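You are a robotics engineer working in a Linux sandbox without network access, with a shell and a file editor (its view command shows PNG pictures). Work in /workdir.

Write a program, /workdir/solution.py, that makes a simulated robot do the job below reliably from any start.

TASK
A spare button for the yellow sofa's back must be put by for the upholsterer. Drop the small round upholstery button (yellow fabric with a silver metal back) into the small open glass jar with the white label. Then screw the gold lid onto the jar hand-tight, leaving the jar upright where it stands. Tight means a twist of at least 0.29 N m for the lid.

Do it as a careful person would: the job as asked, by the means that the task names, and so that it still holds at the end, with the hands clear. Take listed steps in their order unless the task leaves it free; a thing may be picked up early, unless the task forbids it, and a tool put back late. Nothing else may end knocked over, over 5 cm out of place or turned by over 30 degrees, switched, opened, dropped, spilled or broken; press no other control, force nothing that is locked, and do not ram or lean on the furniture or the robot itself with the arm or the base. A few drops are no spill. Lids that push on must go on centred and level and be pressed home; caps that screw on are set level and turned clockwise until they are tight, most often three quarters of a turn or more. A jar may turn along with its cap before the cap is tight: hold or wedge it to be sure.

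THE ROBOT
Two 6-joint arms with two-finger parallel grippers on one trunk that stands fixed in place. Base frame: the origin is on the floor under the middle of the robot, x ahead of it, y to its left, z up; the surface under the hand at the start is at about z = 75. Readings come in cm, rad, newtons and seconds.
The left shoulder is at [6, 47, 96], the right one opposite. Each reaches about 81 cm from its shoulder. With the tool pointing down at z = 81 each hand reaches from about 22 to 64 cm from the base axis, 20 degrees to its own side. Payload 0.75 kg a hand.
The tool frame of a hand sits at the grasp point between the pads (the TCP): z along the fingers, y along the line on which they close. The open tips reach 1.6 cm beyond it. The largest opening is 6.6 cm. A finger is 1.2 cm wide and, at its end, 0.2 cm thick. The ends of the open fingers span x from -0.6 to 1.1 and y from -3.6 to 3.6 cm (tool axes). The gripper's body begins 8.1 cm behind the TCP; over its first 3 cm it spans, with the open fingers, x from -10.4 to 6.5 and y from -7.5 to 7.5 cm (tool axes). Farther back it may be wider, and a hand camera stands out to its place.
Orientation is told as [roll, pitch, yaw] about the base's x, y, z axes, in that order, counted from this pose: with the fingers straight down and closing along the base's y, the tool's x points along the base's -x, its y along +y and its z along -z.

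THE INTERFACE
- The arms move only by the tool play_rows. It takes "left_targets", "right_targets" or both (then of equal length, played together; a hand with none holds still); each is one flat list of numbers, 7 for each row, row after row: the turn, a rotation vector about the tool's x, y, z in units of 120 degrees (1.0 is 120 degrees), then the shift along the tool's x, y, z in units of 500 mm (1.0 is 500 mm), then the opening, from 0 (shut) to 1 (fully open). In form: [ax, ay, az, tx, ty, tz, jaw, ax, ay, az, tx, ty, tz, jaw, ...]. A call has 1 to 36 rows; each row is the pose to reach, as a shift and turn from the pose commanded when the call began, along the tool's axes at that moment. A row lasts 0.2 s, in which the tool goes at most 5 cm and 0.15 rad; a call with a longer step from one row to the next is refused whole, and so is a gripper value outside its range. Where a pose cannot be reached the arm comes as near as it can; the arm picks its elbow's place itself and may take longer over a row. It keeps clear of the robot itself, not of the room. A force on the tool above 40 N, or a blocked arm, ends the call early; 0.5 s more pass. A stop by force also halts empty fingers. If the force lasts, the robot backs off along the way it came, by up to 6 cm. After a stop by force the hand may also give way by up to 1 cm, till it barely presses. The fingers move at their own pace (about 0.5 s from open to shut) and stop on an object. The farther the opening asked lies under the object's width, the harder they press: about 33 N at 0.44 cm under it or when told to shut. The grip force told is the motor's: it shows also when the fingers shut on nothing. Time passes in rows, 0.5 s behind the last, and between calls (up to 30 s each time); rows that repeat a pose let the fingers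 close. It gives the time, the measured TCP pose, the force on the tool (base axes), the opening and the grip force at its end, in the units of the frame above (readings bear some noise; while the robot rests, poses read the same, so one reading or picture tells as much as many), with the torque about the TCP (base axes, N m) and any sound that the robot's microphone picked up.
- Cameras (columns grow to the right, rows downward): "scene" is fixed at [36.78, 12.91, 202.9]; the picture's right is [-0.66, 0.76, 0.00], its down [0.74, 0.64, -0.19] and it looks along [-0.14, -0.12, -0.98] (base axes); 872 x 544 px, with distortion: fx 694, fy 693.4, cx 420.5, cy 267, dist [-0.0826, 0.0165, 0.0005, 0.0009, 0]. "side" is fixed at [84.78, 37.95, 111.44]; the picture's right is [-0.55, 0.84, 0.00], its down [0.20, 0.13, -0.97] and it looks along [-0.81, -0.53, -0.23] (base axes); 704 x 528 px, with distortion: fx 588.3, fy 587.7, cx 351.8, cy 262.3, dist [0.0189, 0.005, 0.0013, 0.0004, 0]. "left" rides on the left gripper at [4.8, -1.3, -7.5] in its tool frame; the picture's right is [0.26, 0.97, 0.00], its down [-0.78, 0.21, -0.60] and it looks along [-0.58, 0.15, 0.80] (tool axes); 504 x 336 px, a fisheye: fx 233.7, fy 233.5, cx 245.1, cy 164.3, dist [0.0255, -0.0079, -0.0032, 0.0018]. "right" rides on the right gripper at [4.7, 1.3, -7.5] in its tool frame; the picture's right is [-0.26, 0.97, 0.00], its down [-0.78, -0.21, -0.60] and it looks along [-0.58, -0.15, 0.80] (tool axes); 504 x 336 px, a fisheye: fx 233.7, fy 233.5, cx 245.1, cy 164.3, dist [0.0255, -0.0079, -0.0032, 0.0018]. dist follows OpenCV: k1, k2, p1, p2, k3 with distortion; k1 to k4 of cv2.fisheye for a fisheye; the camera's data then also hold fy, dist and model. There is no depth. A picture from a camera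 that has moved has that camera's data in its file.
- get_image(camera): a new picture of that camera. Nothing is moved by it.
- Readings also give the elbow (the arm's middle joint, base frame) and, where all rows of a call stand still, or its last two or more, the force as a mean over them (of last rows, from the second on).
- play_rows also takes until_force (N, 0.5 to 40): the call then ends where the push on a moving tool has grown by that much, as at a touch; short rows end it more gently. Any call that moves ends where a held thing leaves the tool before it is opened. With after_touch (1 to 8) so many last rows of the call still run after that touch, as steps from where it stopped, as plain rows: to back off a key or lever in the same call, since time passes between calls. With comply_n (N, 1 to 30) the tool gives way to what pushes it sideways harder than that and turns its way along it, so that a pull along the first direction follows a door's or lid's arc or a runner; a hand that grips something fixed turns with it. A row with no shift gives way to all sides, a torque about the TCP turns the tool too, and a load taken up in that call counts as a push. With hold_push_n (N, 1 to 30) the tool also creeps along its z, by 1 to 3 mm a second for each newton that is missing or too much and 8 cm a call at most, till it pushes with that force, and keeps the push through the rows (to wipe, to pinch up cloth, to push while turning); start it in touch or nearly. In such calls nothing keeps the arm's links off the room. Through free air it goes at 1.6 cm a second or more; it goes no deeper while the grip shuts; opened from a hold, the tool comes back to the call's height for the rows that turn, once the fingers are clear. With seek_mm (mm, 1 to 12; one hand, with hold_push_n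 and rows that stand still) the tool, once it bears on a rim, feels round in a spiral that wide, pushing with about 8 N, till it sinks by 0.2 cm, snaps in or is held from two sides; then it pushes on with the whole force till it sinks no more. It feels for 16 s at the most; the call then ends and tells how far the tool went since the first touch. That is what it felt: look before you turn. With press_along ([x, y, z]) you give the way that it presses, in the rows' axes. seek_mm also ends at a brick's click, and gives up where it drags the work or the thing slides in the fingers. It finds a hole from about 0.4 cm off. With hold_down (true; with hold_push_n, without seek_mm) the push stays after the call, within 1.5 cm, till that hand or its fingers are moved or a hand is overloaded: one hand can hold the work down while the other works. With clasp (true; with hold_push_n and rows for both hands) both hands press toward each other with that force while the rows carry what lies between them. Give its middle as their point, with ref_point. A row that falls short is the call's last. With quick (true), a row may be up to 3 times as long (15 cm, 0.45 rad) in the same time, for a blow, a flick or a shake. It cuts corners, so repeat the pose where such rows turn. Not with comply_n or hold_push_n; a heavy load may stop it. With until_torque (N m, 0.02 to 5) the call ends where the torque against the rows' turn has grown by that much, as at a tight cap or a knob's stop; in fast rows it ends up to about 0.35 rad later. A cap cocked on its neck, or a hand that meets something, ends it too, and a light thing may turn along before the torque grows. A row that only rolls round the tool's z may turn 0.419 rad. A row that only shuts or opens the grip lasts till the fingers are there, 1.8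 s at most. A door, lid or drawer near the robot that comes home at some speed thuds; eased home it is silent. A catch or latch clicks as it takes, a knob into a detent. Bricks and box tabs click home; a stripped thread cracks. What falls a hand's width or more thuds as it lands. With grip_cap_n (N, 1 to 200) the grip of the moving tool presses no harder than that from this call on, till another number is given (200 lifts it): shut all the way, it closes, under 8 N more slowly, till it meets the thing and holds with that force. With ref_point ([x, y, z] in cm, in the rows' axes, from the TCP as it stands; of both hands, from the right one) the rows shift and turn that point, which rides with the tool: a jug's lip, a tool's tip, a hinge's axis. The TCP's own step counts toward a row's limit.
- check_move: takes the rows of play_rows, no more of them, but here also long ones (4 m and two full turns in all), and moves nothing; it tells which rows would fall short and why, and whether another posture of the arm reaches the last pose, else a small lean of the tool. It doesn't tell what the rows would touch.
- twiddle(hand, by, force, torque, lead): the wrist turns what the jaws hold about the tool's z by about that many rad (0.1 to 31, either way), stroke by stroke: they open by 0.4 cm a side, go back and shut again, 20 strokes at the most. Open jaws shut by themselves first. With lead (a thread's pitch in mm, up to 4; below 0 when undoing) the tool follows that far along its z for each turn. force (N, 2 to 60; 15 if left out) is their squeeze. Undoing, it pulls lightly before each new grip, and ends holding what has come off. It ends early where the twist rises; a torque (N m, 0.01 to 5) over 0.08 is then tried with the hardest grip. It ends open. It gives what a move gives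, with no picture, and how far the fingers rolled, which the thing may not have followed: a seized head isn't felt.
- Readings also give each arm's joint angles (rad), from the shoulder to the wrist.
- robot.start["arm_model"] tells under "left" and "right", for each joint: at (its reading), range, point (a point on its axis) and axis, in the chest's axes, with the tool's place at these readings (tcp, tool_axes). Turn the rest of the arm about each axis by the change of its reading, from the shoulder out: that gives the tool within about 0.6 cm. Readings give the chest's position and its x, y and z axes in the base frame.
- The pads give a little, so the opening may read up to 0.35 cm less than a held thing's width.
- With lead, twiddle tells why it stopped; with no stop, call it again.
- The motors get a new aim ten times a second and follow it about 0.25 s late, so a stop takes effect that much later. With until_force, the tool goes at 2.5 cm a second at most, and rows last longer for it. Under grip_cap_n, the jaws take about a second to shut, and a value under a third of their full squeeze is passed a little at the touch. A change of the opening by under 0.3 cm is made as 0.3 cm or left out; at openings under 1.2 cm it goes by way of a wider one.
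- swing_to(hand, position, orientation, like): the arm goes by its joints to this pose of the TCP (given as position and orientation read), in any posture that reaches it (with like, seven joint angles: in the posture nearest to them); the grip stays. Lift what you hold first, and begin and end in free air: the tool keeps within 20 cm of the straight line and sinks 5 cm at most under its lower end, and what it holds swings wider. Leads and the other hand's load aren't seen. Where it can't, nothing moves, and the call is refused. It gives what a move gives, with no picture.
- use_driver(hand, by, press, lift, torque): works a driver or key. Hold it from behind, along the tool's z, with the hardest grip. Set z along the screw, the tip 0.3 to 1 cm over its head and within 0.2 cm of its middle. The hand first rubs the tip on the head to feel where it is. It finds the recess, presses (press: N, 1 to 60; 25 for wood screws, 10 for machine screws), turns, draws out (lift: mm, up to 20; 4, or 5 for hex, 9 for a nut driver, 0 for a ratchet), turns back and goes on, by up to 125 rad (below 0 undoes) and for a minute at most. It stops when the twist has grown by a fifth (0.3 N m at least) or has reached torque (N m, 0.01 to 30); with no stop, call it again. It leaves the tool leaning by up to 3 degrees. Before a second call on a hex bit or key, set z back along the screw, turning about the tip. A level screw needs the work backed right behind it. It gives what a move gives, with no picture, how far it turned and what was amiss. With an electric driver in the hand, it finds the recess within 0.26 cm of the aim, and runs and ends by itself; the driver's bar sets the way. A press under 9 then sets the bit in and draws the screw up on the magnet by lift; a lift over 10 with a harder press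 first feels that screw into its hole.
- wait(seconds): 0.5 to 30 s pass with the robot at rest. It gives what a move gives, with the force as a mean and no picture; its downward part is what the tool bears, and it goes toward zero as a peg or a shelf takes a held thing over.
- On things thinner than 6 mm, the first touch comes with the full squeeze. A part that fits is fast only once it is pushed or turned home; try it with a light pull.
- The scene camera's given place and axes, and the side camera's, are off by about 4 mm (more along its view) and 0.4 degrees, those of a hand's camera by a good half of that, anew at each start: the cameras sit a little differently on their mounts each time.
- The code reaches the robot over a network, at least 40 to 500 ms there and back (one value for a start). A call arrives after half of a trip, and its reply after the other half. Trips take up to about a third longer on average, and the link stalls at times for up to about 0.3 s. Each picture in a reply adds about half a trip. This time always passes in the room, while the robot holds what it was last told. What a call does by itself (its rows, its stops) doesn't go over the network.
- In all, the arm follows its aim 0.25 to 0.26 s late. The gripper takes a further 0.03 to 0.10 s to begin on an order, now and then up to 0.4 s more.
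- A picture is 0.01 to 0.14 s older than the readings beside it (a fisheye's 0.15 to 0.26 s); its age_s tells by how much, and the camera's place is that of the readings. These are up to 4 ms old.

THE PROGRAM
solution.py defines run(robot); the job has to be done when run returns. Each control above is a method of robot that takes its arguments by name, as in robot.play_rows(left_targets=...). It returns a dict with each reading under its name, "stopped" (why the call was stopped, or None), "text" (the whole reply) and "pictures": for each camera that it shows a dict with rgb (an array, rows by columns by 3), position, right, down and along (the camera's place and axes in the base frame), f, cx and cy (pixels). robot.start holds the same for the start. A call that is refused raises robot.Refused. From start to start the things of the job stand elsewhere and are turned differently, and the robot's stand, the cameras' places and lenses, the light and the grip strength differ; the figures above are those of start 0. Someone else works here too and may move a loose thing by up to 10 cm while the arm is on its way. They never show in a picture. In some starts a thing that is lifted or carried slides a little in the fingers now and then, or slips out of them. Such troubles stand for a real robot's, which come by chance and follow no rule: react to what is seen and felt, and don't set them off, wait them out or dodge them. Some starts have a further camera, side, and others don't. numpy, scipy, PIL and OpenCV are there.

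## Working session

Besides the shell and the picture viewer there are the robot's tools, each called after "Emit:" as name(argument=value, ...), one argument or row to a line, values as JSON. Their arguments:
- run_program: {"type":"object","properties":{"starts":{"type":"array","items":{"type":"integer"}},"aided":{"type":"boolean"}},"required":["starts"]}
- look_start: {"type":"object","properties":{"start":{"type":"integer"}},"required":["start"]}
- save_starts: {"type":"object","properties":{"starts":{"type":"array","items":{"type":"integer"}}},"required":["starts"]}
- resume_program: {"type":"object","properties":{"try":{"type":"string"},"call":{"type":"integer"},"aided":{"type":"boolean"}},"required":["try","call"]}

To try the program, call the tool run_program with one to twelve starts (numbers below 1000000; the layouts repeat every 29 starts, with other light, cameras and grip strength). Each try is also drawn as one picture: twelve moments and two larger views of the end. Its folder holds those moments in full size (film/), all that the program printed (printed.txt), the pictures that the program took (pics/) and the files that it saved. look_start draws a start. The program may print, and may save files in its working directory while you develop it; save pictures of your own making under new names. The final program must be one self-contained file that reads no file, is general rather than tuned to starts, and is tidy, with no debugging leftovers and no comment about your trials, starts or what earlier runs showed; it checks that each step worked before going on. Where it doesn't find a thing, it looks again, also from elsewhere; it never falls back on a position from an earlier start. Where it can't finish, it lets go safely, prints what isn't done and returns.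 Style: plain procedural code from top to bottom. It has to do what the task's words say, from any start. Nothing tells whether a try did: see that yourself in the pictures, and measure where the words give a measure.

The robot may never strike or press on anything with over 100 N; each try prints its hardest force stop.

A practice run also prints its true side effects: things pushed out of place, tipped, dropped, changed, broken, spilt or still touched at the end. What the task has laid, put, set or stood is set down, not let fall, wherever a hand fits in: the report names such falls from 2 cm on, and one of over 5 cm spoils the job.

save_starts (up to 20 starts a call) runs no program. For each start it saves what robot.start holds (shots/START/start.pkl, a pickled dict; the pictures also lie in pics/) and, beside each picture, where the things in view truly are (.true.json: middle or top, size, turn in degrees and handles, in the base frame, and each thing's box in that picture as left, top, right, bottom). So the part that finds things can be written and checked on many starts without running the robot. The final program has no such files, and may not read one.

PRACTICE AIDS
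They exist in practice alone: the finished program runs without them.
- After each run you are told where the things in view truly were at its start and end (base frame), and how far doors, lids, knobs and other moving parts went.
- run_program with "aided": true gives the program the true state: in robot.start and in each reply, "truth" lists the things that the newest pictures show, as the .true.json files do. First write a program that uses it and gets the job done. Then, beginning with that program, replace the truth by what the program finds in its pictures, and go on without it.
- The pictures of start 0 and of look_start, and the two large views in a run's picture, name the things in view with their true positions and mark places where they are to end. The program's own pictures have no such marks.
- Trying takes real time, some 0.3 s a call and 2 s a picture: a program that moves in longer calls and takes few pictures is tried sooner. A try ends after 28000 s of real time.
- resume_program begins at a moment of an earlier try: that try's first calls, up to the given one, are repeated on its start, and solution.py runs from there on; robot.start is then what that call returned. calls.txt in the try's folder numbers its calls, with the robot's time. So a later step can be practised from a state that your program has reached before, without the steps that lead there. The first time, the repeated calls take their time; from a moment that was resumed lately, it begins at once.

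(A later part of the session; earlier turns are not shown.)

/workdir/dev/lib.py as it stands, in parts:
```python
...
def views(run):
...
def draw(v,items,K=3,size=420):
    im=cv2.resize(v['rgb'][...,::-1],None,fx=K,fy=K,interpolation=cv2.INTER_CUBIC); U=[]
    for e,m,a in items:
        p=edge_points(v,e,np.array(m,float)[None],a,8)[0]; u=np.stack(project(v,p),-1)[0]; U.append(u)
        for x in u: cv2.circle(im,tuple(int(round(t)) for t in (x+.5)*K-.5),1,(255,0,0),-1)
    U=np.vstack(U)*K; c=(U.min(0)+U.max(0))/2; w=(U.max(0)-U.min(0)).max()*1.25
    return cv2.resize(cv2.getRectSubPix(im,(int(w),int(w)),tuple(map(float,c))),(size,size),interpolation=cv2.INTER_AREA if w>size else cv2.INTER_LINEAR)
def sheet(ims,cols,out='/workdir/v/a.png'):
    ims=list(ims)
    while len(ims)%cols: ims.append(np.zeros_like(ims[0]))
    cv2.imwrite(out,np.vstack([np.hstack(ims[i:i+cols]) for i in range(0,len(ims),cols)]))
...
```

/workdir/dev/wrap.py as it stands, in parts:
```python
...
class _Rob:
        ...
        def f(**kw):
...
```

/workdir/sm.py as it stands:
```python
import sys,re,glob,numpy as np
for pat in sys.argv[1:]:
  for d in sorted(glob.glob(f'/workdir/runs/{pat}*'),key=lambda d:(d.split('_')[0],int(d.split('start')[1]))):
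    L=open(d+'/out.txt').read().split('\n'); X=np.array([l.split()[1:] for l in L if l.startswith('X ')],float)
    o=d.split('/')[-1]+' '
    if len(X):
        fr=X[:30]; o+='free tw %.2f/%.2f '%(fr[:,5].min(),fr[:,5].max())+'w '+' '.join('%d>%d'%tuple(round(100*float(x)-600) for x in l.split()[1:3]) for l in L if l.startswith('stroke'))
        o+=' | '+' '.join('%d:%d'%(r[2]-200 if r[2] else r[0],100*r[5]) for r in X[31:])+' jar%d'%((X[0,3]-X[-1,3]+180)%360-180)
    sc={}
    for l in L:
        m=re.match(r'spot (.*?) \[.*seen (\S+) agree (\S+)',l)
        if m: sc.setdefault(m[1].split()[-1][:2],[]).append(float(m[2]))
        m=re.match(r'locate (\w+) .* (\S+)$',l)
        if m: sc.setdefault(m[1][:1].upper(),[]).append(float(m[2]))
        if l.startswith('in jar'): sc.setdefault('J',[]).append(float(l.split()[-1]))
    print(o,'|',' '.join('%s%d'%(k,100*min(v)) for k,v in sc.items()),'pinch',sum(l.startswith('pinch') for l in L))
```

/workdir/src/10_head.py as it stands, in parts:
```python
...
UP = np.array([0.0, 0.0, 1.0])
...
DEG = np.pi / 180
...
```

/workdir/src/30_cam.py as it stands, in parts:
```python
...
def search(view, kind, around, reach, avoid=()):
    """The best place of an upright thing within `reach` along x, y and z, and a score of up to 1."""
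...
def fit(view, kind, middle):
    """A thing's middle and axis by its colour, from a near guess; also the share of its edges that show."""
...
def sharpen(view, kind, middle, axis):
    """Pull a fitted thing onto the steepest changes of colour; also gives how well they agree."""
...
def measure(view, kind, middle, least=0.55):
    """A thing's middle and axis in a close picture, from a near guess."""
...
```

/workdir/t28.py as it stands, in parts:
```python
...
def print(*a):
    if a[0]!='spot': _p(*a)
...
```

```bash
cd /workdir && ls runs/021_start9 runs/021_start9/pics | head -40; cat shots/9/pics/000_scene.true.json | head -c 1500; cat > t39.py <<'E'
exec(open('dev/lib.py').read())
V=views('021_start9')
ims=[cv2.resize(V[i]['rgb'][...,::-1],None,fx=1.3,fy=1.3) for i in (20,68,74,89)]
sheet(ims,2)
E
python3 t39.py
```

```text
runs/021_start9:
calls.txt
film
film.png
log.pkl
out.txt
pics
printed.txt
solution.py

runs/021_start9/pics:
000_left.json
000_left.png
000_right.json
000_right.png
000_scene.json
000_scene.png
000_side.json
000_side.png
006_scene.json
006_scene.png
007_scene.json
007_scene.png
011_right.json
011_right.png
016_right.json
016_right.png
018_right.json
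018_right.png
024_right.json
024_right.png
034_scene.json
034_scene.png
035_scene.json
035_scene.png
039_right.json
039_right.png
043_right.json
043_right.png
045_right.json
{"time_s": 0.0, "things": [{"name": "upholstery button", "centre": [30.4, -2.2, 75.8], "size": [2.8, 2.8, 1.7], "yaw": 75.0, "tilt": 0, "foot_top_z": [75.0, 76.7], "box": [457, 289, 476, 308]}, {"name": "button jar", "centre": [45.7, -8.4, 79.6], "size": [6.8, 6.8, 9.3], "yaw": -80.0, "tilt": 0, "foot_top_z": [75.0, 84.3], "box": [425, 385, 475, 439]}, {"name": "lid", "centre": [35.0, -17.0, 75.7], "size": [5.8, 5.7, 1.5], "yaw": -90.0, "tilt": 0, "foot_top_z": [75.0, 76.5], "box": [356, 331, 396, 370]}, {"name": "spare sofa leg", "centre": [60.0, -11.0, 87.9], "size": [5.9, 5.9, 21.7], "yaw": -86.0, "tilt": 0, "foot_top_z": [77.0, 98.7], "box": [433, 495, 478, 563]}, {"name": "fabric swatch", "centre": [59.6, 7.9, 75.1], "corners": [[66.3, 14.0, 75.1], [53.4, 14.7, 75.2], [52.8, 1.8, 75.1], [65.7, 1.1, 75.1]], "top_z": 75.2, "own_corners": [[53.4, 14.7, 75.2], [52.8, 1.8, 75.1], [65.7, 1.1, 75.1], [66.3, 14.0, 75.1]], "lies_open": 1.0, "box": [526, 424, 630, 529]}]}
```

View /workdir/v/a.png

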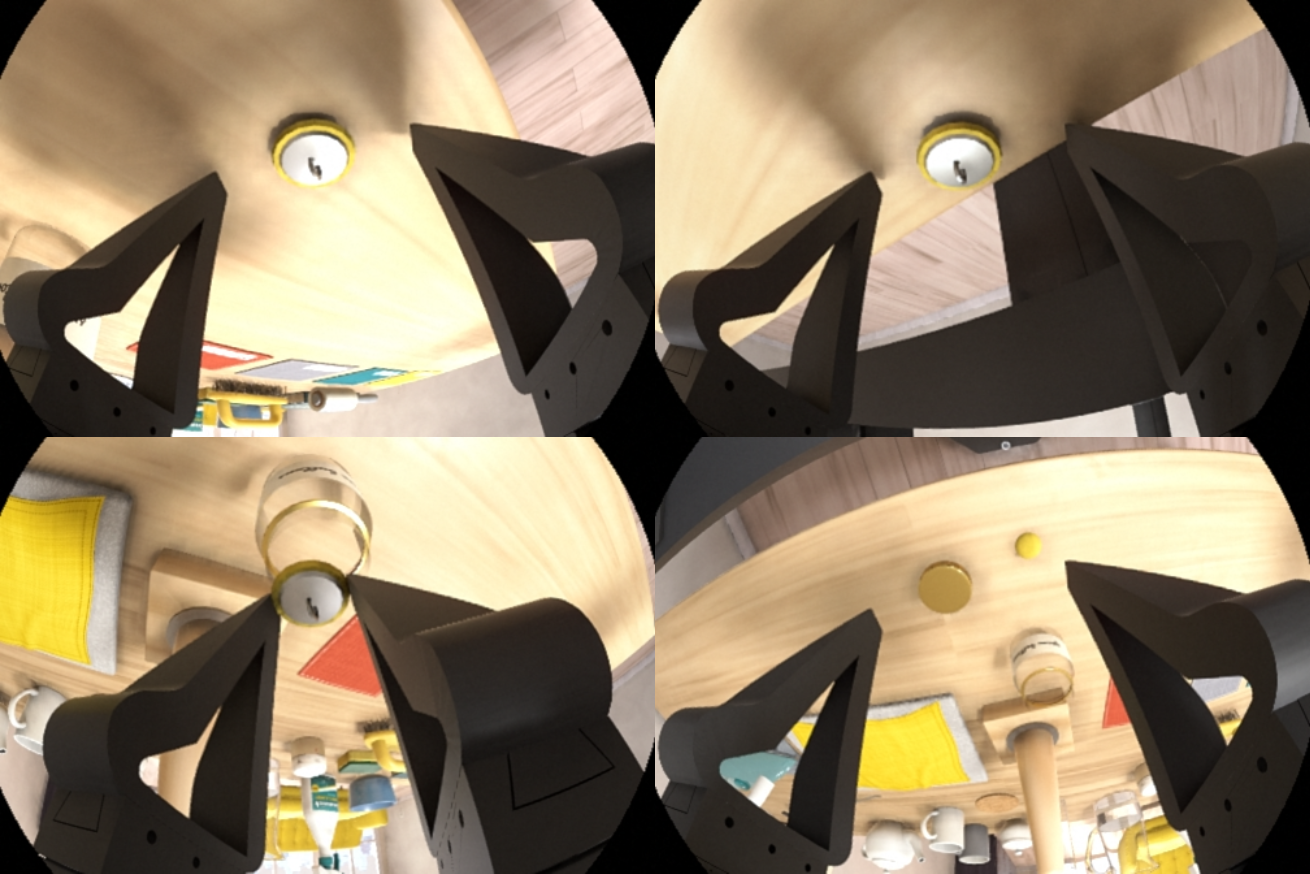

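```bash
cd /workdir && cat runs/021_start3/printed.txt | tail -12; python3 show.py 021_start8 125 186 | cut -c1-230
```

```text
!Trouble: the button does not show where it should
!Trouble: the button is not in the fingers
!seat [-0.01 -0.01  1.49] [0.  0.  1.4]
!tight 5 271.0 [0.18 0.34 0.5  0.5  0.6  0.54]
!end [31.38  6.8  84.09] [-0.94  1.5 ]
#125 r3 p[53.42 1.37 86.22] F-16,-12,7 T-0.32 w5.63 g29 j[52.9 2.3 79.7]y137t0 l[52.9 2.3 84.2]y-29t0
!seat [-0.04 0.03 1.47] [0. 0. 1.4]
#126 pic right lid from above [53.43 1.2 84.29] d [-0.15 -0.05 -0.01] tilt [-0.06 -0.07] seen 0.93 agree 0.50
#127 r2 p[53.4 1.38 86.19] F-6,-4,17 T-0.27 w5.63 g29 l[52.8 2.3 84.2]y-29t0
#128 l1 p[53.18 4.25 80.17] F-10,4,4 T0.25
#129 l9 p[53.13 3.88 80.3] F-4,14,5 T-0.47 u[52.4 2.4 76.2]y-156t0 j[52.9 2.2 79.7]y137t0 l[52.9 2.2 84.2]y-29t0
#130 l1 p[53.13 3.86 80.3] F-10,15,6 T-0.4 w6.53 g28
#131 l1 p[53.11 3.86 80.3] F18,-9,-1 T-0.3 w6.53 g29 l[52.8 2.2 84.2]y-29t0
#132 r3 p[53.38 1.22 86.1] F14,10,17 T0.22 w5.63 g30 l[52.8 2.2 84.2]y-36t0
X 0 0 7.0 137.0 0.22 -0.03 6.53
#133 r3 p[53.29 1.13 86.0] F16,11,16 T0.22 w5.63 g30 u[52.4 2.4 76.3]y-156t0 l[52.8 2.2 84.2]y-43t1
X 0 1 14.0 137.0 0.22 -0.03 6.53
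#134 r3 p[53.2 1.07 85.87] F15,11,17 T0.19 w5.63 g30 j[52.8 2.2 79.7]y137t0 l[52.8 2.2 84.2]y-51t1
X 0 2 22.0 137.0 0.19 -0.06 6.53
#135 r3 p[53.13 1.12 85.75] F16,14,17 T0.12 w5.63 g30 u[52.4 2.4 76.2]y-156t0 l[52.8 2.2 84.2]y-58t0
X 0 3 29.0 137.0 0.12 -0.13 6.53
#136 r3 p[52.98 1.05 85.64] F-3,-7,12 T0.15 w5.63 g30 u[52.4 2.3 76.3]y-156t1 j[52.8 2.2 79.7]y137t1 l[52.8 2.1 84.2]y-66t1
X 0 4 37.0 137.0 0.15 -0.1 6.53
#137 r3 p[52.88 1.04 85.53] F0,-2,13 T0.19 w5.63 g30 j[52.8 2.1 79.7]y137t1 l[52.8 2.1 84.2]y-74t1
X 0 5 45.0 137.0 0.19 -0.06 6.53
#138 r3 p[52.74 1.02 85.43] F-4,-9,15 T0.22 w5.63 g30 u[52.3 2.3 76.3]y-156t1 l[52.7 2.0 84.2]y-81t1
X 0 6 52.0 137.0 0.22 -0.03 6.53
#139 r3 p[52.65 1.1 85.28] F-5,-11,14 T0.34 w5.63 g30 l[52.7 2.0 84.2]y-89t1
X 0 7 60.0 137.0 0.34 0.09 6.53
stroke 6.53 6.53 60.0
#140 r1 p[52.69 1.14 85.32] F-16,-21,0 T0.2 w5.63 g31 u[52.4 2.3 76.3]y-156t1 l[52.8 2.1 84.2]y-89t1
#141 r1 p[52.79 1.24 85.35] F-7,-9,3 T-0.22 u[52.4 2.4 76.3]y-156t0 j[52.8 2.2 79.7]y137t0 l[52.8 2.2 84.1]y-89t0
#142 r5 p[52.72 1.36 86.52] F2,2,-9 T0.15
#143 r13 p[53.18 -0.41 88.75] F-18,-12,2 T-0.25 u[52.4 2.4 76.2]y-156t0
#144 pic right lid from above [53.3 0.94 84.3] d [-0.17 -0.1 0.14] tilt [-0.28 -0.01] seen 0.94 agree 0.44
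#145 r5 p[53.22 0.94 88.14] F-20,-14,2 T-0.24 j[52.8 2.2 79.6]y137t0
#146 r3 p[53.08 1.11 87.75] F-19,-13,2 T-0.25
#147 r4 p[53.11 1.15 86.86] F2,1,6 T0.28
#148 r3 p[53.05 1.11 86.3] F-19,-13,3 T-0.17
#149 r1 p[53.26 0.99 86.35] F-7,-6,3 T0.09 w5.66 g30 u[52.3 2.3 76.3]y-156t0 j[52.8 2.2 79.7]y137t0 l[52.7 2.2 84.2]y-89t1
#150 r2 p[53.28 1.02 86.3] F-3,-2,17 T-0.2 w5.66 g30 u[52.3 2.3 76.3]y-156t1 j[52.8 2.2 79.7]y137t1 l[52.7 2.2 84.1]y-89t1
#151 l1 p[53.01 3.85 80.3] F-18,7,3 T0.35 u[52.3 2.3 76.3]y-157t0 j[52.8 2.2 79.7]y137t0
#152 l6 p[53.02 3.78 80.26] F12,4,-4 T-0.35 u[52.3 2.3 76.2]y-157t0 j[52.8 2.1 79.7]y137t0 l[52.7 2.1 84.1]y-89t1
#153 l1 p[53.02 3.75 80.26] F22,-1,-0 T-0.53 w6.53 g29
#154 l1 p[53.0 3.76 80.26] F16,-6,1 T-0.46 w6.53 g29 u[52.3 2.3 76.2]y-156t0
#155 r3 p[53.25 0.9 86.16] F14,9,20 T0.21 w5.66 g30 l[52.8 2.1 84.1]y-97t0
X 1 0 68.0 137.0 0.21 -0.01 6.53
#156 r3 p[53.11 0.83 86.07] F14,9,17 T0.19 w5.66 g30 l[52.7 2.1 84.1]y-104t1
X 1 1 75.0 137.0 0.19 -0.03 6.53
#157 r3 p[53.05 0.83 85.94] F15,12,17 T0.22 w5.66 g30 l[52.7 2.1 84.1]y-111t0
X 1 2 82.0 137.0 0.22 0.03 6.53
#158 r3 p[52.88 0.78 85.84] F16,12,17 T0.14 w5.66 g30 u[52.3 2.3 76.3]y-156t0 j[52.7 2.1 79.7]y137t0 l[52.7 2.1 84.1]y-119t1
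X 1 3 90.0 137.0 0.14 0.02 6.53
#159 r3 p[52.7 0.76 85.73] F-4,-7,13 T0.1 w5.66 g30 u[52.3 2.2 76.3]y-156t1 j[52.7 2.0 79.7]y137t1 l[52.7 2.0 84.1]y-127t1
X 1 4 98.0 137.0 0.1 -0.05 6.53
#160 r3 p[52.57 0.74 85.62] F-4,-7,16 T0.22 w5.66 g30 l[52.6 1.9 84.1]y-134t1
X 1 5 105.0 137.0 0.22 0.03 6.53
#161 r3 p[52.48 0.82 85.49] F-6,-11,16 T0.24 w5.66 g30 u[52.2 2.2 76.3]y-156t1 l[52.6 2.0 84.1]y-141t1
X 1 6 112.0 137.0 0.24 0.02 6.53
#162 r3 p[52.35 0.87 85.36] F-4,-11,16 T0.28 w5.66 g30 l[52.6 1.9 84.1]y-149t1
X 1 7 120.0 137.0 0.28 -0.06 6.53
stroke 6.53 6.53 120.0
#163 r1 p[52.35 0.88 85.39] F11,14,-0 T-0.26 w5.66 g30
#164 r1 p[52.26 0.75 85.15] F8,12,-2 T-0.22
#165 r5 p[52.15 0.98 87.18] F1,2,-8 T0.17 l[52.6 2.0 84.1]y-149t1
#166 r13 p[52.88 -0.64 88.54] F-18,-12,2 T-0.23 u[52.2 2.2 76.3]y-156t0 j[52.7 2.0 79.7]y137t0 l[52.7 2.0 84.1]y-149t0
#167 pic right lid from above [52.43 -0.41 84.86] d [-0.82 -1.26 0.67] tilt [1.19 2.58] seen 0.83 agree 0.36
#168 pic right lid from above [52.39 -0.47 84.89] d [-0.04 -0.05 0.03] tilt [1.4 2.6] seen 0.82 agree 0.39
#169 r4 p[52.42 -0.52 88.24] F22,15,-5 T0.26
#170 r4 p[52.21 -0.31 87.2] F1,-1,5 T0.29
#171 r3 p[52.47 -0.37 86.87] F-18,-12,3 T-0.18
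#172 r1 p[52.61 -0.21 87.32] F2,2,5 T0.33 w0.0 g22 u[52.5 2.4 76.3]y-155t0 j[53.0 2.3 79.7]y138t0 l[53.0 2.3 84.1]y-150t0
#173 r1 p[52.61 -0.25 87.27] F1,1,-1 T-0.11 w0.0 g23
#174 r1 p[52.61 -0.34 87.29] F-10,-8,-0 T-0.28 u[52.4 2.4 76.3]y-156t0 j[52.9 2.2 79.7]y137t0 l[52.9 2.2 84.1]y-156t0
#175 r5 p[52.62 -0.48 89.42] F0,-0,-9 T-0.23 u[52.4 2.4 76.3]y-156t1 j[52.9 2.2 79.7]y137t1 l[52.9 2.2 84.1]y-156t1
#176 r3 p[51.73 -1.76 89.43] F20,14,-5 T0.29 u[52.4 2.3 76.3]y-156t1
#177 pic right lid from above [52.8 0.02 84.75] d [0.41 0.49 -0.13] tilt [2.08 1.1] seen 0.87 agree 0.31
#178 r6 p[52.7 0.14 89.06] F-18,-13,2 T-0.21
#179 r3 p[52.7 0.17 88.59] F-6,-5,4 T0.01 l[52.9 2.1 84.1]y-156t1
#180 r3 p[52.67 0.17 88.36] F-1,-1,4 T0.3
#181 r4 p[52.69 0.23 87.38] F-1,-0,5 T0.3
#182 r3 p[52.9 -0.05 86.82] F-1,-3,6 T0.28
#183 r3 p[52.69 0.14 86.73] F-13,-10,3 T-0.2
#184 r1 p[53.58 -0.42 87.8] F-5,-9,9 T-0.09 w0.0 g23 u[52.6 2.4 76.6]y-155t9 j[53.3 2.8 80.0]y139t9 l[53.6 3.4 84.3]y-159t9
#185 r1 p[53.59 -0.42 87.82] F2,0,2 T0.03 w0.0 g23
#186 r1 p[53.64 -0.42 87.92] F-1,-0,0 T0.08 u[52.2 1.9 76.5]y-155t6 j[52.8 2.1 79.9]y138t6 l[53.0 2.5 84.3]y-164t6
```

```bash
cd /workdir && cat > t39.py <<'E'
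exec(open('dev/lib.py').read())
V=views('021_start8')
ims=[]
for i,g in ((144,[53.47,1.04,84.16]),(167,[53.25,0.85,84.19])):
    v=V[i]; g=np.array(g)
    m0,a0,s=fit(v,"lid from above",g)
    m,a=measure(v,"lid from above",g,0.3)
    ims+=[cv2.resize(v['rgb'][...,::-1],(630,420)),draw(v,[("lid from above",g,UP)]),draw(v,[("lid from above",m,a)])]
cv2.imwrite('v/a.png',np.vstack([np.hstack(ims[:3]),np.hstack(ims[3:])]))
E
python3 t39.py
```

```text
spot lid from above [53.3   0.94 84.3 ] d [-0.17 -0.1   0.14] tilt [-0.28 -0.01] seen 0.93 agree 0.44
spot lid from above [52.43 -0.41 84.86] d [-0.82 -1.26  0.67] tilt [1.19 2.58] seen 0.83 agree 0.36
```

View /workdir/v/a.png

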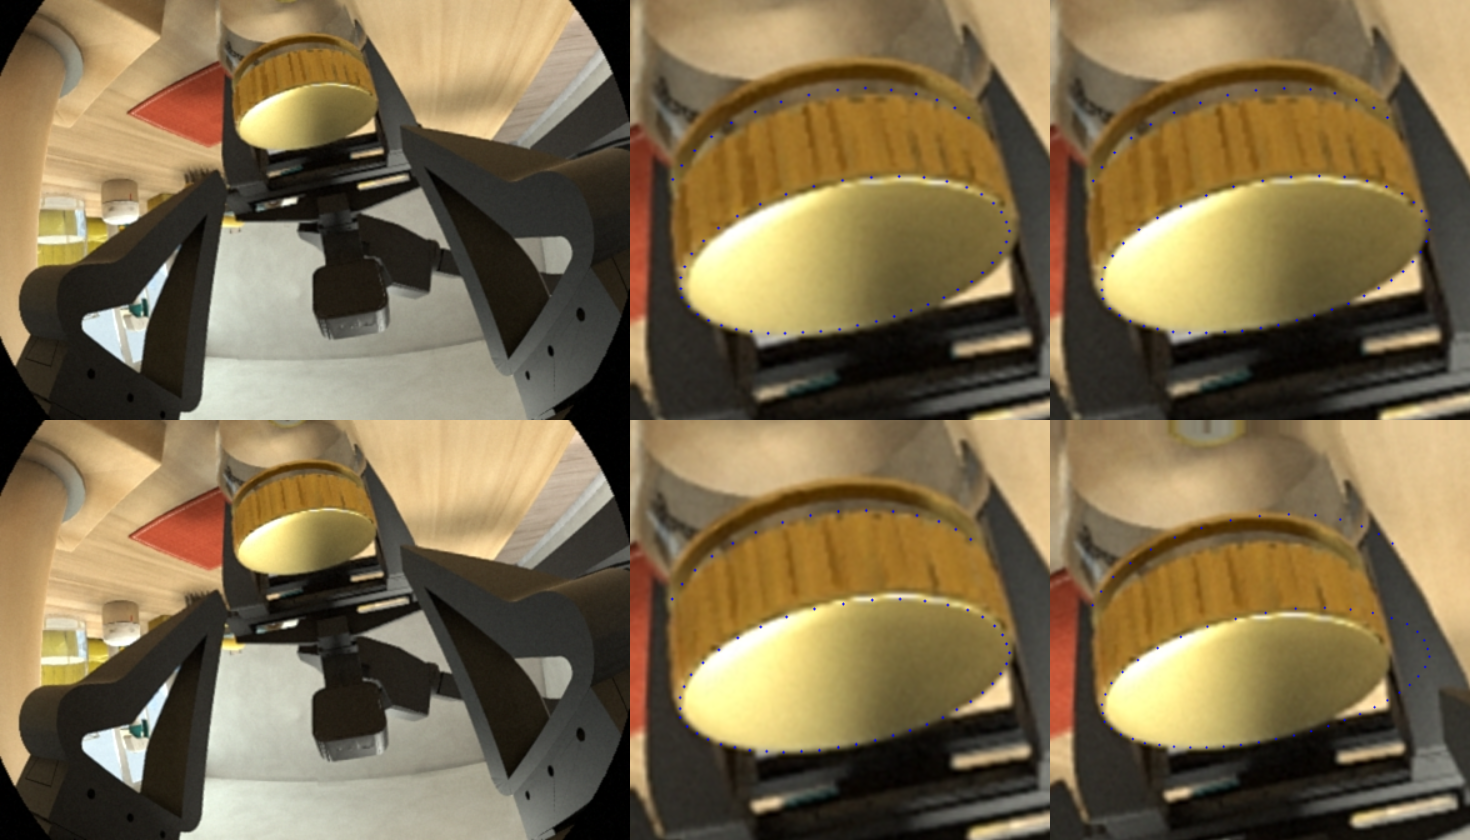

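```bash
cd /workdir && grep -n -B3 "Trouble" runs/021_start5/out.txt runs/021_start3/out.txt | grep -v lag| cut -c1-220; python3 show.py 021_start5 180 330 | grep -v "^X" | sed 's/ u\[[^]]*\]y[^ ]*//' | cut -c1-150
```

```text
runs/021_start5/out.txt-53-  #27 pic left
runs/021_start5/out.txt-54-spot ring [ 37.37 -12.86  79.68] d [ 1.53 -1.78 -1.89] tilt [-6.03 11.66] seen 0.94 agree 0.43
runs/021_start5/out.txt:55:!Trouble: the ring is not where it was seen
--
runs/021_start3/out.txt-30-  #15 pic left
runs/021_start3/out.txt-31-spot button [50.99  7.21 80.24] d [-2.9   1.28  3.44] tilt [ 0.42 -1.16] seen 0.07 agree 0.00
runs/021_start3/out.txt:32:!Trouble: the button does not show where it should
--
runs/021_start3/out.txt-75-  #38 t58 l5 p[51.97 15.75 78.4] F[6.8 -3.9 0.6] T[0.14 0.34 0.02] w0.62 g0 u[51.8 16.0 75.8]y-56.0t0 j[36.6 9.8 79.6]y1.0t0 l[40.0 -12.0 75.7]y-90.0t0 stopped in row 5 (left hand): the held th
runs/021_start3/out.txt-77-  #39 t60 l9 p[50.82 16.3 91.8] F[-1.3 0.9 -9.3] T[-0.23 -0.27 -0.05] w0.0 g5 
runs/021_start3/out.txt:78:!Trouble: the button is not in the fingers
#180 r3 p[32.54 -9.31 85.35] F2,2,6 T0.06
#181 r1 p[32.58 -9.32 85.34] F-5,-4,3 T-0.15 w5.67 g22 j[32.6 -8.8 79.7]y161t1 l[32.5 -8.9 84.1]y-168t1
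#182 r2 p[32.64 -9.28 85.26] F4,7,20 T-0.07 w5.68 g22 j[32.6 -8.8 79.7]y161t0 l[32.6 -8.8 84.1]y-168t0
#183 l1 p[33.9 -6.79 80.66] F-4,4,2 T0.25
#184 l6 p[33.86 -7.01 80.62] F-9,20,8 T-0.15 j[32.6 -9.0 79.7]y161t0 l[32.6 -9.0 84.1]y-168t0
#185 l1 p[33.85 -7.04 80.62] F-3,18,8 T-0.53 w6.54 g22
#186 l1 p[33.86 -7.05 80.63] F-5,7,3 T0.31 w6.54 g21
#187 r3 p[32.7 -9.77 84.01] F12,13,11 T0.2 w5.56 g19 j[32.6 -9.1 79.7]y161t0 l[32.6 -9.1 84.1]y-168t0
#188 r3 p[32.57 -9.93 83.91] F10,8,9 T0.17 w5.56 g19 j[32.5 -9.2 79.7]y160t1 l[32.5 -9.2 84.1]y-175t1
#189 r3 p[32.47 -9.89 83.87] F11,12,9 T0.11 w5.55 g20 l[32.5 -9.2 84.1]y178t1
#190 r3 p[32.35 -9.9 83.83] F12,12,10 T0.15 w5.55 g20 l[32.5 -9.2 84.1]y170t1
#191 r3 p[32.29 -9.89 83.78] F12,12,8 T0.26 w5.55 g19 j[32.5 -9.2 79.7]y159t1 l[32.5 -9.2 84.1]y164t1
#192 r3 p[32.24 -10.03 83.77] F11,8,9 T0.27 w5.56 g19 j[32.6 -9.4 79.7]y154t0 l[32.5 -9.4 84.0]y156t0
stroke 6.54 6.34 147.0
#193 r1 p[32.23 -10.03 83.77] F3,3,0 T0.12 w5.56 g19 j[32.5 -9.4 79.7]y154t0
#194 r1 p[32.17 -10.04 83.74] F5,6,-1 T0.05 j[32.5 -9.5 79.7]y156t0 l[32.5 -9.5 84.0]y158t0
#195 r5 p[32.17 -10.08 85.92] F1,1,-8 T-0.09 j[32.5 -9.5 79.6]y156t0
#196 r10 p[32.71 -10.46 86.24] F-12,-11,0 T-0.15
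#197 pic right lid from above [32.35 -9.55 84.22] d [0.09 -0.13 1.48] tilt [-0.38 1.18] seen 0.90 agree 0.44
#198 pic right lid from above [32.38 -9.62 84.29] d [0.03 -0.07 0.07] tilt [-0.58 1.72] seen 0.90 agree 0.44
#199 r4 p[32.45 -10.08 86.77] F0,-1,-8 T-0.06
#200 r4 p[32.5 -9.98 85.87] F3,3,6 T0.16
#201 r3 p[32.48 -10.17 85.34] F-1,-1,4 T0.05
#202 r1 p[32.53 -10.15 85.33] F3,1,8 T0.19 w5.68 g22 j[32.4 -9.6 79.7]y156t1 l[32.4 -9.6 84.1]y158t1
#203 r2 p[32.56 -10.14 85.27] F0,4,19 T-0.09 w5.68 g22 j[32.4 -9.6 79.6]y157t0 l[32.4 -9.6 84.0]y159t0
#204 l1 p[33.94 -7.01 80.61] F-1,4,2 T-0.1
#205 l11 p[33.68 -7.75 80.78] F-10,25,10 T-0.5 j[32.4 -9.7 79.7]y158t0 l[32.4 -9.7 84.0]y159t0
#206 l1 p[33.69 -7.8 80.77] F-11,23,11 T0.03 w6.55 g21 l[32.4 -9.8 84.0]y159t0
#207 l1 p[33.69 -7.8 80.79] F-10,10,4 T0.2 w6.57 g22 j[32.4 -9.8 79.7]y158t0
#208 r3 p[32.53 -10.32 85.15] F8,9,21 T0.34 w5.67 g22 j[32.4 -9.8 79.6]y158t0 l[32.4 -9.8 84.0]y151t0
#209 r3 p[32.45 -10.32 85.06] F2,4,18 T-0.02 w5.67 g22 j[32.5 -9.8 79.6]y158t0 l[32.5 -9.8 84.0]y144t0
#210 r3 p[32.4 -10.3 85.03] F6,9,22 T0.17 w5.67 g22 l[32.5 -9.8 84.0]y137t0
#211 r3 p[32.32 -10.26 85.02] F6,7,20 T0.17 w5.67 g22 l[32.5 -9.8 84.0]y129t0
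#212 r3 p[32.27 -10.23 85.01] F7,7,19 T0.14 w5.67 g22 l[32.5 -9.8 84.0]y121t0
#213 r3 p[32.21 -10.19 84.98] F7,7,19 T0.11 w5.67 g22 l[32.5 -9.8 84.0]y114t0
#214 r3 p[32.18 -10.17 84.97] F6,8,18 T0.1 w5.67 g21 l[32.5 -9.8 84.0]y106t0
#215 r3 p[32.17 -10.12 84.97] F6,7,19 T0.09 w5.67 g22 l[32.5 -9.8 84.0]y99t0
stroke 6.57 6.55 208.0
#216 r1 p[32.16 -10.12 84.96] F3,3,3 T0.06 w5.67 g21
#217 r1 p[32.14 -10.09 84.97] F0,2,0 T0.04 j[32.5 -9.8 79.7]y158t0
#218 r5 p[32.2 -10.25 87.23] F-1,0,-10 T-0.06
#219 r13 p[32.71 -10.68 87.5] F-12,-9,0 T-0.21
#220 pic right lid from above [32.36 -9.78 84.13] d [0.12 -0.19 0.16] tilt [0.05 1.14] seen 0.93 agree 0.57
#221 r4 p[32.76 -10.17 87.02] F-10,-11,2 T0.12
#222 r3 p[32.47 -10.14 86.75] F3,4,4 T0.16
#223 r4 p[32.41 -10.41 85.54] F1,1,5 T0.16
#224 r3 p[32.49 -10.17 85.36] F3,2,6 T0.18
#225 r3 p[32.52 -10.33 85.13] F0,1,6 T0.07
#226 r1 p[32.56 -10.33 85.12] F3,1,7 T0.16 w5.6 g22 l[32.4 -9.8 84.0]y99t1
#227 r2 p[32.58 -10.35 85.1] F-2,2,19 T-0.02 w5.6 g22 l[32.5 -9.8 84.0]y99t0
#228 l1 p[33.75 -7.79 80.8] F1,0,2 T-0.18
#229 l6 p[33.75 -7.95 80.75] F-5,20,6 T-0.4 j[32.5 -9.9 79.7]y159t0 l[32.5 -9.9 84.0]y100t1
#230 l1 p[33.74 -7.97 80.75] F-10,23,6 T-0.27 w6.57 g21 l[32.5 -9.9 84.0]y100t0
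#231 l1 p[33.75 -7.97 80.76] F-3,2,2 T0.33 w6.57 g21
#232 r3 p[32.56 -10.4 84.95] F7,8,21 T0.38 w5.59 g22 j[32.5 -9.9 79.6]y159t0 l[32.5 -9.9 83.9]y92t0
#233 r3 p[32.47 -10.42 84.94] F8,10,20 T0.35 w5.59 g22 l[32.5 -9.9 83.9]y85t0
#234 r3 p[32.4 -10.39 84.9] F8,9,19 T0.16 w5.6 g22 l[32.5 -9.9 83.9]y77t0
#235 r3 p[32.36 -10.36 84.87] F4,6,20 T0.12 w5.59 g22 l[32.5 -9.9 83.9]y70t0
#236 r3 p[32.31 -10.33 84.85] F6,6,19 T0.22 w5.6 g22 l[32.5 -9.9 83.9]y63t0
#237 r3 p[32.23 -10.3 84.82] F7,8,18 T0.38 w5.6 g22 l[32.5 -9.9 83.9]y56t0
#238 r3 p[32.21 -10.29 84.8] F6,8,18 T0.48 w5.6 g22 j[32.5 -9.9 79.6]y158t0 l[32.5 -9.9 83.9]y49t0
#239 r3 p[32.24 -10.38 84.75] F7,7,17 T0.53 w5.6 g22 j[32.6 -10.0 79.6]y155t0 l[32.6 -10.0 83.9]y42t0
stroke 6.57 6.47 262.0
#240 r1 p[32.23 -10.38 84.76] F-2,-4,-2 T0.12 w5.6 g22 j[32.6 -10.0 79.7]y155t0 l[32.5 -10.0 83.9]y42t0
#241 r1 p[32.21 -10.37 84.76] F2,2,-0 T0.04 j[32.5 -10.1 79.7]y156t0 l[32.5 -10.1 83.9]y43t0
#242 r5 p[32.21 -10.55 87.02] F-1,-0,-10 T-0.06 j[32.5 -10.1 79.6]y156t0
#243 r13 p[32.96 -10.93 87.26] F-11,-11,0 T-0.21
#244 pic right lid from above [32.4 -10.11 84.1] d [0.1 -0.26 0.36] tilt [-0.2 1.25] seen 0.92 agree 0.59
#245 r4 p[32.65 -10.52 86.96] F2,0,6 T0.1
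#246 r3 p[32.4 -10.57 86.75] F1,2,4 T0.0
#247 r4 p[32.48 -10.58 85.82] F2,2,6 T0.2
#248 r3 p[32.54 -10.58 85.25] F4,1,5 T0.13
#249 r3 p[32.49 -10.66 84.95] F6,5,2 T0.19
#250 r1 p[32.47 -10.7 84.96] F-3,-2,-1 T-0.2 w5.6 g22 j[32.4 -10.2 79.7]y157t0 l[32.4 -10.3 83.9]y44t0
#251 r2 p[32.47 -10.71 84.94] F-3,2,18 T-0.11 w5.6 g22
#252 l1 p[33.76 -7.95 80.73] F2,-1,1 T-0.37 j[32.4 -10.2 79.7]y158t0 l[32.4 -10.3 83.9]y45t0
#253 l8 p[33.63 -8.38 80.67] F-11,23,9 T0.03 j[32.4 -10.3 79.7]y158t1 l[32.4 -10.4 83.9]y45t1
#254 l1 p[33.62 -8.41 80.66] F-11,24,10 T0.21 w6.54 g22 j[32.4 -10.4 79.7]y158t1
#255 l1 p[33.63 -8.42 80.66] F4,-2,0 T-0.18 w6.54 g22 j[32.4 -10.4 79.7]y158t0
#256 r3 p[32.46 -10.93 84.65] F9,11,18 T0.72 w5.6 g22 j[32.5 -10.5 79.7]y155t0 l[32.4 -10.5 83.9]y42t0
#257 r3 p[32.49 -11.18 84.0] F11,12,11 T0.39 w5.59 g21 j[32.5 -10.6 79.7]y153t0 l[32.5 -10.6 83.9]y39t0
#258 r3 p[32.42 -11.49 83.68] F13,9,9 T0.5 w5.56 g22 j[32.5 -10.7 79.7]y152t0 l[32.4 -10.7 83.9]y39t1
#259 r3 p[32.38 -11.77 83.6] F10,2,11 T0.46 w5.45 g19 l[32.5 -10.6 83.9]y39t0
#260 r3 p[32.23 -11.94 83.49] F7,-2,13 T0.88 w5.41 g18 j[32.4 -10.6 79.7]y151t0 l[32.4 -10.6 83.9]y37t1
stroke 6.54 6.41 263.0
!tight 5 263.0 [0.44 0.4 0.21 0.33 0.32 0.77]
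#261 r1 p[32.22 -11.95 83.49] F-4,-3,1 T-0.04 w5.41 g18 j[32.4 -10.7 79.7]y151t0 l[32.4 -10.6 83.9]y37t0
#262 r2 p[32.22 -11.99 83.46] F-5,-3,16 T-0.09 w5.4 g18 l[32.4 -10.7 83.9]y37t0
#263 l1 p[33.75 -8.32 80.68] F-6,7,2 T0.14
#264 l12 p[34.88 -4.53 80.28] F13,-14,-11 T0.39
#265 r1 p[32.24 -12.0 83.44] F-2,-2,1 T-0.01 w5.4 g21 j[32.4 -10.7 79.7]y150t0
#266 r1 p[32.28 -12.07 83.39] F-3,-4,-2 T-0.13 j[32.4 -10.7 79.6]y150t0 l[32.4 -10.7 83.9]y36t0
#267 r5 p[32.21 -12.13 85.34] F-1,0,-11 T-0.14
#268 r9 p[32.97 -12.57 86.86] F-11,-8,0 T-0.21
#269 pic right lid from above [32.33 -10.86 84.17] d [0.46 -0.97 1.06] tilt [-0.65 1.46] seen 0.93 agree 0.54
!end [32.33 -10.86 84.17] [-0.65 1.46]
#270 l1 p[34.86 -4.48 80.44] F9,-9,-9 T0.26
#271 l9 p[36.77 0.96 92.69] F-2,1,-8 T0.4
#272 l22 p[29.43 41.72 102.76] F14,-3,4 T0.01
#273 r1 p[33.12 -12.5 86.87] F-6,-5,2 T-0.07
#274 r5 p[33.94 -13.85 91.77] F-1,1,-9 T-0.17
#275 r23 p[29.89 -42.5 103.02] F12,3,3 T0.09
```

```bash
cd /workdir && python3 sm.py 020 021; python3 show.py 021_start3 8 40 | cut -c1-200
```

```text
020_start1 free tw -0.14/0.08 w 55>55 55>55 55>55 58>58 58>42 55>50 | 40:1 47:10 53:17 58:36 62:36 65:51 70:50 70:12 71:36 jar5 | R79 B93 ri76 bu12 J78 L100 ab76 be100 pinch 1
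020_start6 free tw -0.25/0.18 w 53>51 53>51 53>51 53>53 53>36 53>43 | 41:-5 47:9 53:26 60:34 63:42 69:42 70:72 jar13 | R80 B91 ri79 bu100 J72 L100 ab75 be100 pinch 1
021_start0 free tw -0.31/0.26 w 54>54 54>54 55>55 54>54 55>55 | 42:4 51:17 57:28 64:52 71:75 jar0 | R78 B99 ri76 bu100 J84 L100 ab77 be99 pinch 1
021_start2 free tw -0.23/0.14 w 54>54 54>54 54>54 54>54 54>38 54>45 | 42:3 48:15 55:27 59:34 62:31 63:48 64:28 68:47 71:63 jar8 | R92 B100 ri96 bu83 J84 L100 ab82 be89 pinch 1
021_start3 free tw -0.33/0.13 w 52>52 52>52 52>52 52>52 52>36 34>26 | 43:4 50:18 57:34 63:50 69:50 71:60 71:54 jar3 | R91 B84 ri70 bu7 J87 L100 ab74 be97 pinch 3
021_start4 free tw -0.29/0.09 w 53>51 54>53 53>53 54>53 53>37 | 40:2 47:11 54:26 60:39 66:42 70:34 71:77 jar12 | R96 B94 ri78 bu91 J89 L100 ab85 be99 pinch 1
021_start5 free tw -0.26/0.17 w 55>54 55>55 54>34 57>55 57>47 54>41 | 23:17 31:-1 38:-2 45:11 52:27 58:38 62:44 62:40 63:21 62:33 62:32 63:77 jar9 | R83 B98 ri81 bu98 J91 L100 ab82 be95 pinch 1
021_start7  | R8 B98 ri39 bu99 J80 L100 ab88 pinch 1
021_start8 free tw -0.13/0.09 w 53>53 53>53 |  jar0 | R55 B87 ri78 bu7 J71 L87 ab71 be99 pinch 2
021_start9  | R99 B35 ri95 bu96 pinch 0
#8 l3 p[35.31 13.01 90.15] F2,-2,7 T-0.13
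#9 pic left ring [36.67 9.69 83.14] d [-0.08 0.19 0.09] tilt [-0.63 1.5] seen 1.00 agree 0.57
offset left [0. 0.03 0.21 -0.61 0.94 -0.1] res [-0.02 -0.14 0.39]
#10 l3 p[35.01 13.68 92.42] F-1,-0,-11 T0.07
#11 l8 p[50.04 8.12 92.23] F-18,17,-2 T-0.03
#12 l6 p[50.11 8.02 83.27] F4,-3,6 T0.1
#13 pic left button [50.64 7.68 75.54] d [0.14 -0.07 -0.46] tilt [-3.8 1.73] seen 1.00 agree 0.00
#14 l4 p[50.2 7.6 80.41] F-14,15,5 T0.13 u[52.0 16.0 75.8]y-65t0
#15 pic left button [50.99 7.21 80.24] d [-2.9 1.28 3.44] tilt [0.42 -1.16] seen 0.07 agree 0.00
!Trouble: the button does not show where it should
#16 l1 p[50.23 7.56 80.43] F-13,13,5 T0.11
#17 l8 p[48.41 8.46 91.68] F-2,1,-9 T-0.05
#18 l16 p[30.24 41.4 103.43] F12,-4,4 T0.04
#19 r1 p[29.66 -41.9 103.25] F6,2,-0 T-0.01
#20 r1 p[29.9 -42.12 102.99] F-9,-4,-8 T0.04
#21 pic scene
locate ring scene [36.75 10. 82.8] 0.9239701
#22 pic scene
locate button scene [52.5 16.25 75.5] 0.8804551
#23 l14 p[35.73 11.28 92.83] F-10,13,-1 T0.07
#24 l3 p[35.54 11.21 90.71] F3,-3,8 T-0.05
#25 pic left ring [36.22 10.04 82.73] d [-0.03 0.04 -0.07] tilt [-0.77 2.05] seen 1.00 agree 0.44
offset left [0. -0.11 0.09 -0.65 2.04 -0.96] res [-0.01 -0.39 1.24]
#26 l7 p[52.06 15.93 92.33] F-19,12,-3 T0.03
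#27 l6 p[52.39 16.34 83.01] F4,-3,6 T0.04
#28 pic left button [51.44 16.45 75.63] d [-0.31 0.2 0.38] tilt [-2.88 1.75] seen 1.00 agree 0.00
#29 l4 p[51.68 16.18 80.25] F5,-2,6 T-0.01
#30 pic left button [51.43 16.41 75.63] d [-0.01 -0.04 -0.25] tilt [-3.12 1.48] seen 1.00 agree 0.00
#31 l4 p[52.12 15.64 79.45] F-16,10,4 T-0.02
#32 l3 p[52.28 15.66 79.07] F-18,12,3 T-0.01
#33 l3 p[52.0 15.77 78.79] F12,-9,-2 T-0.06
#34 l4 p[51.93 15.92 77.7] F-3,2,5 T-0.03
#35 l3 p[52.16 15.76 77.31] F-15,11,6 T0.02
#36 pic left button [51.49 16.38 75.6] d [0.06 -0.03 -0.03] tilt [-3.84 1.36] seen 1.00 agree 0.00
#37 l1 p[52.29 15.65 77.4] F-10,7,5 T-0.05 w2.5 g7 u[52.1 15.9 75.9]y-64t2
#38 l5 p[51.97 15.75 78.4] F7,-4,1 T0.02 w0.62 g0 u[51.8 16.0 75.8]y-56t0 stopped in row 5 (left hand): the held thing left the tool; the commanded pose is now the measured one
#39 l9 p[50.82 16.3 91.8] F-1,1,-9 T-0.05 w0.0 g5
!Trouble: the button is not in the fingers
#40 l1 p[50.87 16.25 92.05] F-4,2,-9 T0.0
```

```bash
cd /workdir && cp -r src src_v3 && cat > t40.py <<'E'
exec(open('dev/lib.py').read())
import re,io,contextlib
from multiprocessing import Pool
def cases(run):
    V=views(run); out=[]; n=0
    for l in open(f'runs/{run}/out.txt'):
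        m=re.match(r'  #(\d+)',l)
        if m: n=int(m[1])
        m=re.match(r'spot lid from above \[(.*?)\] d \[(.*?)\]',l)
        if m:
            mid=np.array(m[1].split(),float); d=np.array(m[2].split(),float)
            if mid[2]>80: out.append((n,V[n],mid,mid-d))
    return out
def m2(view,kind,guess):
    middle,axis,seen=fit(view,kind,guess); ray=middle-view['place']
    A=[sharpen(view,kind,middle+0.04*k*ray,axis) for k in range(-2,3)]
    B=[sharpen(view,kind,guess+0.25*k*UP,UP) for k in range(-1,2)]
    s=search(view,kind,guess,(0.5,0.5,0.5))[0]
    C=[sharpen(view,kind,s,UP)]
    b=lambda L:max(L,key=lambda f:f[2])
    return b(A),b(A+B),b(A+C),b(A+B+C)
def job(run):
    rng=np.random.default_rng(1); R=[]
    for n,v,mid,g in cases(run):
        if run=='021_start8' and n>167: continue
        ref=mid if not(run=='021_start8' and n==167) else sharpen(v,'lid from above',g,UP)[0]
        for k in range(4):
            r=m2(v,'lid from above',ref+rng.normal(size=3)*0.22)
            R.append([np.linalg.norm(x[0]-ref) for x in r])
    return run,np.array(R).reshape(-1,4)
cv2.setNumThreads(1)
runs=['020_start1','020_start6']+[f'021_start{i}' for i in (0,2,3,4,5,8)]
with Pool(8) as p:
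    for run,R in p.map(job,runs): print(run,len(R),(R>0.3).sum(0),R.max(0),np.median(R,0))
E
nproc; OMP_NUM_THREADS=1 python3 t40.py
```

```text
2
020_start1 28 [0 0 0 0] [0.01 0.01 0.01 0.01] [0. 0. 0. 0.]
020_start6 28 [0 0 0 0] [0.11 0.11 0.14 0.14] [0. 0. 0. 0.]
021_start0 28 [0 0 0 0] [0.03 0.05 0.03 0.05] [0.01 0.01 0.01 0.01]
021_start2 28 [0 0 0 0] [0.02 0.29 0.02 0.29] [0. 0. 0. 0.]
021_start3 28 [0 0 0 0] [0.01 0.21 0.01 0.21] [0. 0. 0. 0.]
021_start4 24 [0 0 0 0] [0.01 0.01 0.01 0.01] [0. 0. 0. 0.]
021_start5 32 [0 0 0 0] [0.01 0.1  0.01 0.1 ] [0.01 0.01 0.01 0.01]
021_start8 12 [4 4 4 4] [1.17 1.3  1.17 1.3 ] [0.01 0.01 0.01 0.01]
```

```bash
cd /workdir && cat > t39.py <<'E'
exec(open('dev/lib.py').read())
V=views('021_start8')
ims=[]; K="lid from above"
v=V[167]; g=np.array([53.25,0.85,84.19])
for s in (g,g+0.25*UP,g-0.25*UP,search(v,K,g,(.5,.5,.5))[0],np.array([52.43,-0.41,84.86]),np.array([53.1,0.7,84.3])):
    m,a,ag=sharpen(v,K,s,UP); print(s,m,a[:2]/DEG,ag, fit(v,K,s))
    ims.append(draw(v,[(K,m,a)]))
y=v['layers'][...,0]; im=cv2.applyColorMap(np.clip(y*200+30,0,255).astype(np.uint8),cv2.COLORMAP_JET)[0:160,170:330]
ims.append(cv2.resize(im,(420,420)))
sheet(ims,4)
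E
python3 t39.py
```

```text
[53.25  0.85 84.19] [52.99  0.49 84.37] [-0.2   0.39] 0.327770095694419 (array([52.84, -0.  , 84.51]), array([-0.01,  0.04,  1.  ]), np.float64(0.8333333333333334))
[53.25  0.85 84.44] [52.99  0.5  84.36] [-0.21  0.36] 0.3283585653242461 (array([52.84,  0.01, 84.51]), array([-0.01,  0.04,  1.  ]), np.float64(0.8333333333333334))
[53.25  0.85 83.94] [52.96  0.44 84.4 ] [-0.07  0.52] 0.333175079571261 (array([52.84, -0.  , 84.51]), array([-0.01,  0.04,  1.  ]), np.float64(0.825))
[52.75  0.35 84.44] [52.92  0.37 84.44] [0.24 0.67] 0.3260275379928915 (array([52.87,  0.05, 84.48]), array([-0.02,  0.03,  1.  ]), np.float64(0.825))
[52.43 -0.41 84.86] [52.36 -0.5  84.91] [1.38 2.71] 0.372391523988272 (array([52.84, -0.  , 84.51]), array([-0.01,  0.04,  1.  ]), np.float64(0.8333333333333334))
[53.1  0.7 84.3] [52.97  0.47 84.38] [-0.15  0.47] 0.32959391402519717 (array([52.84,  0.01, 84.51]), array([-0.01,  0.04,  1.  ]), np.float64(0.8333333333333334))
```

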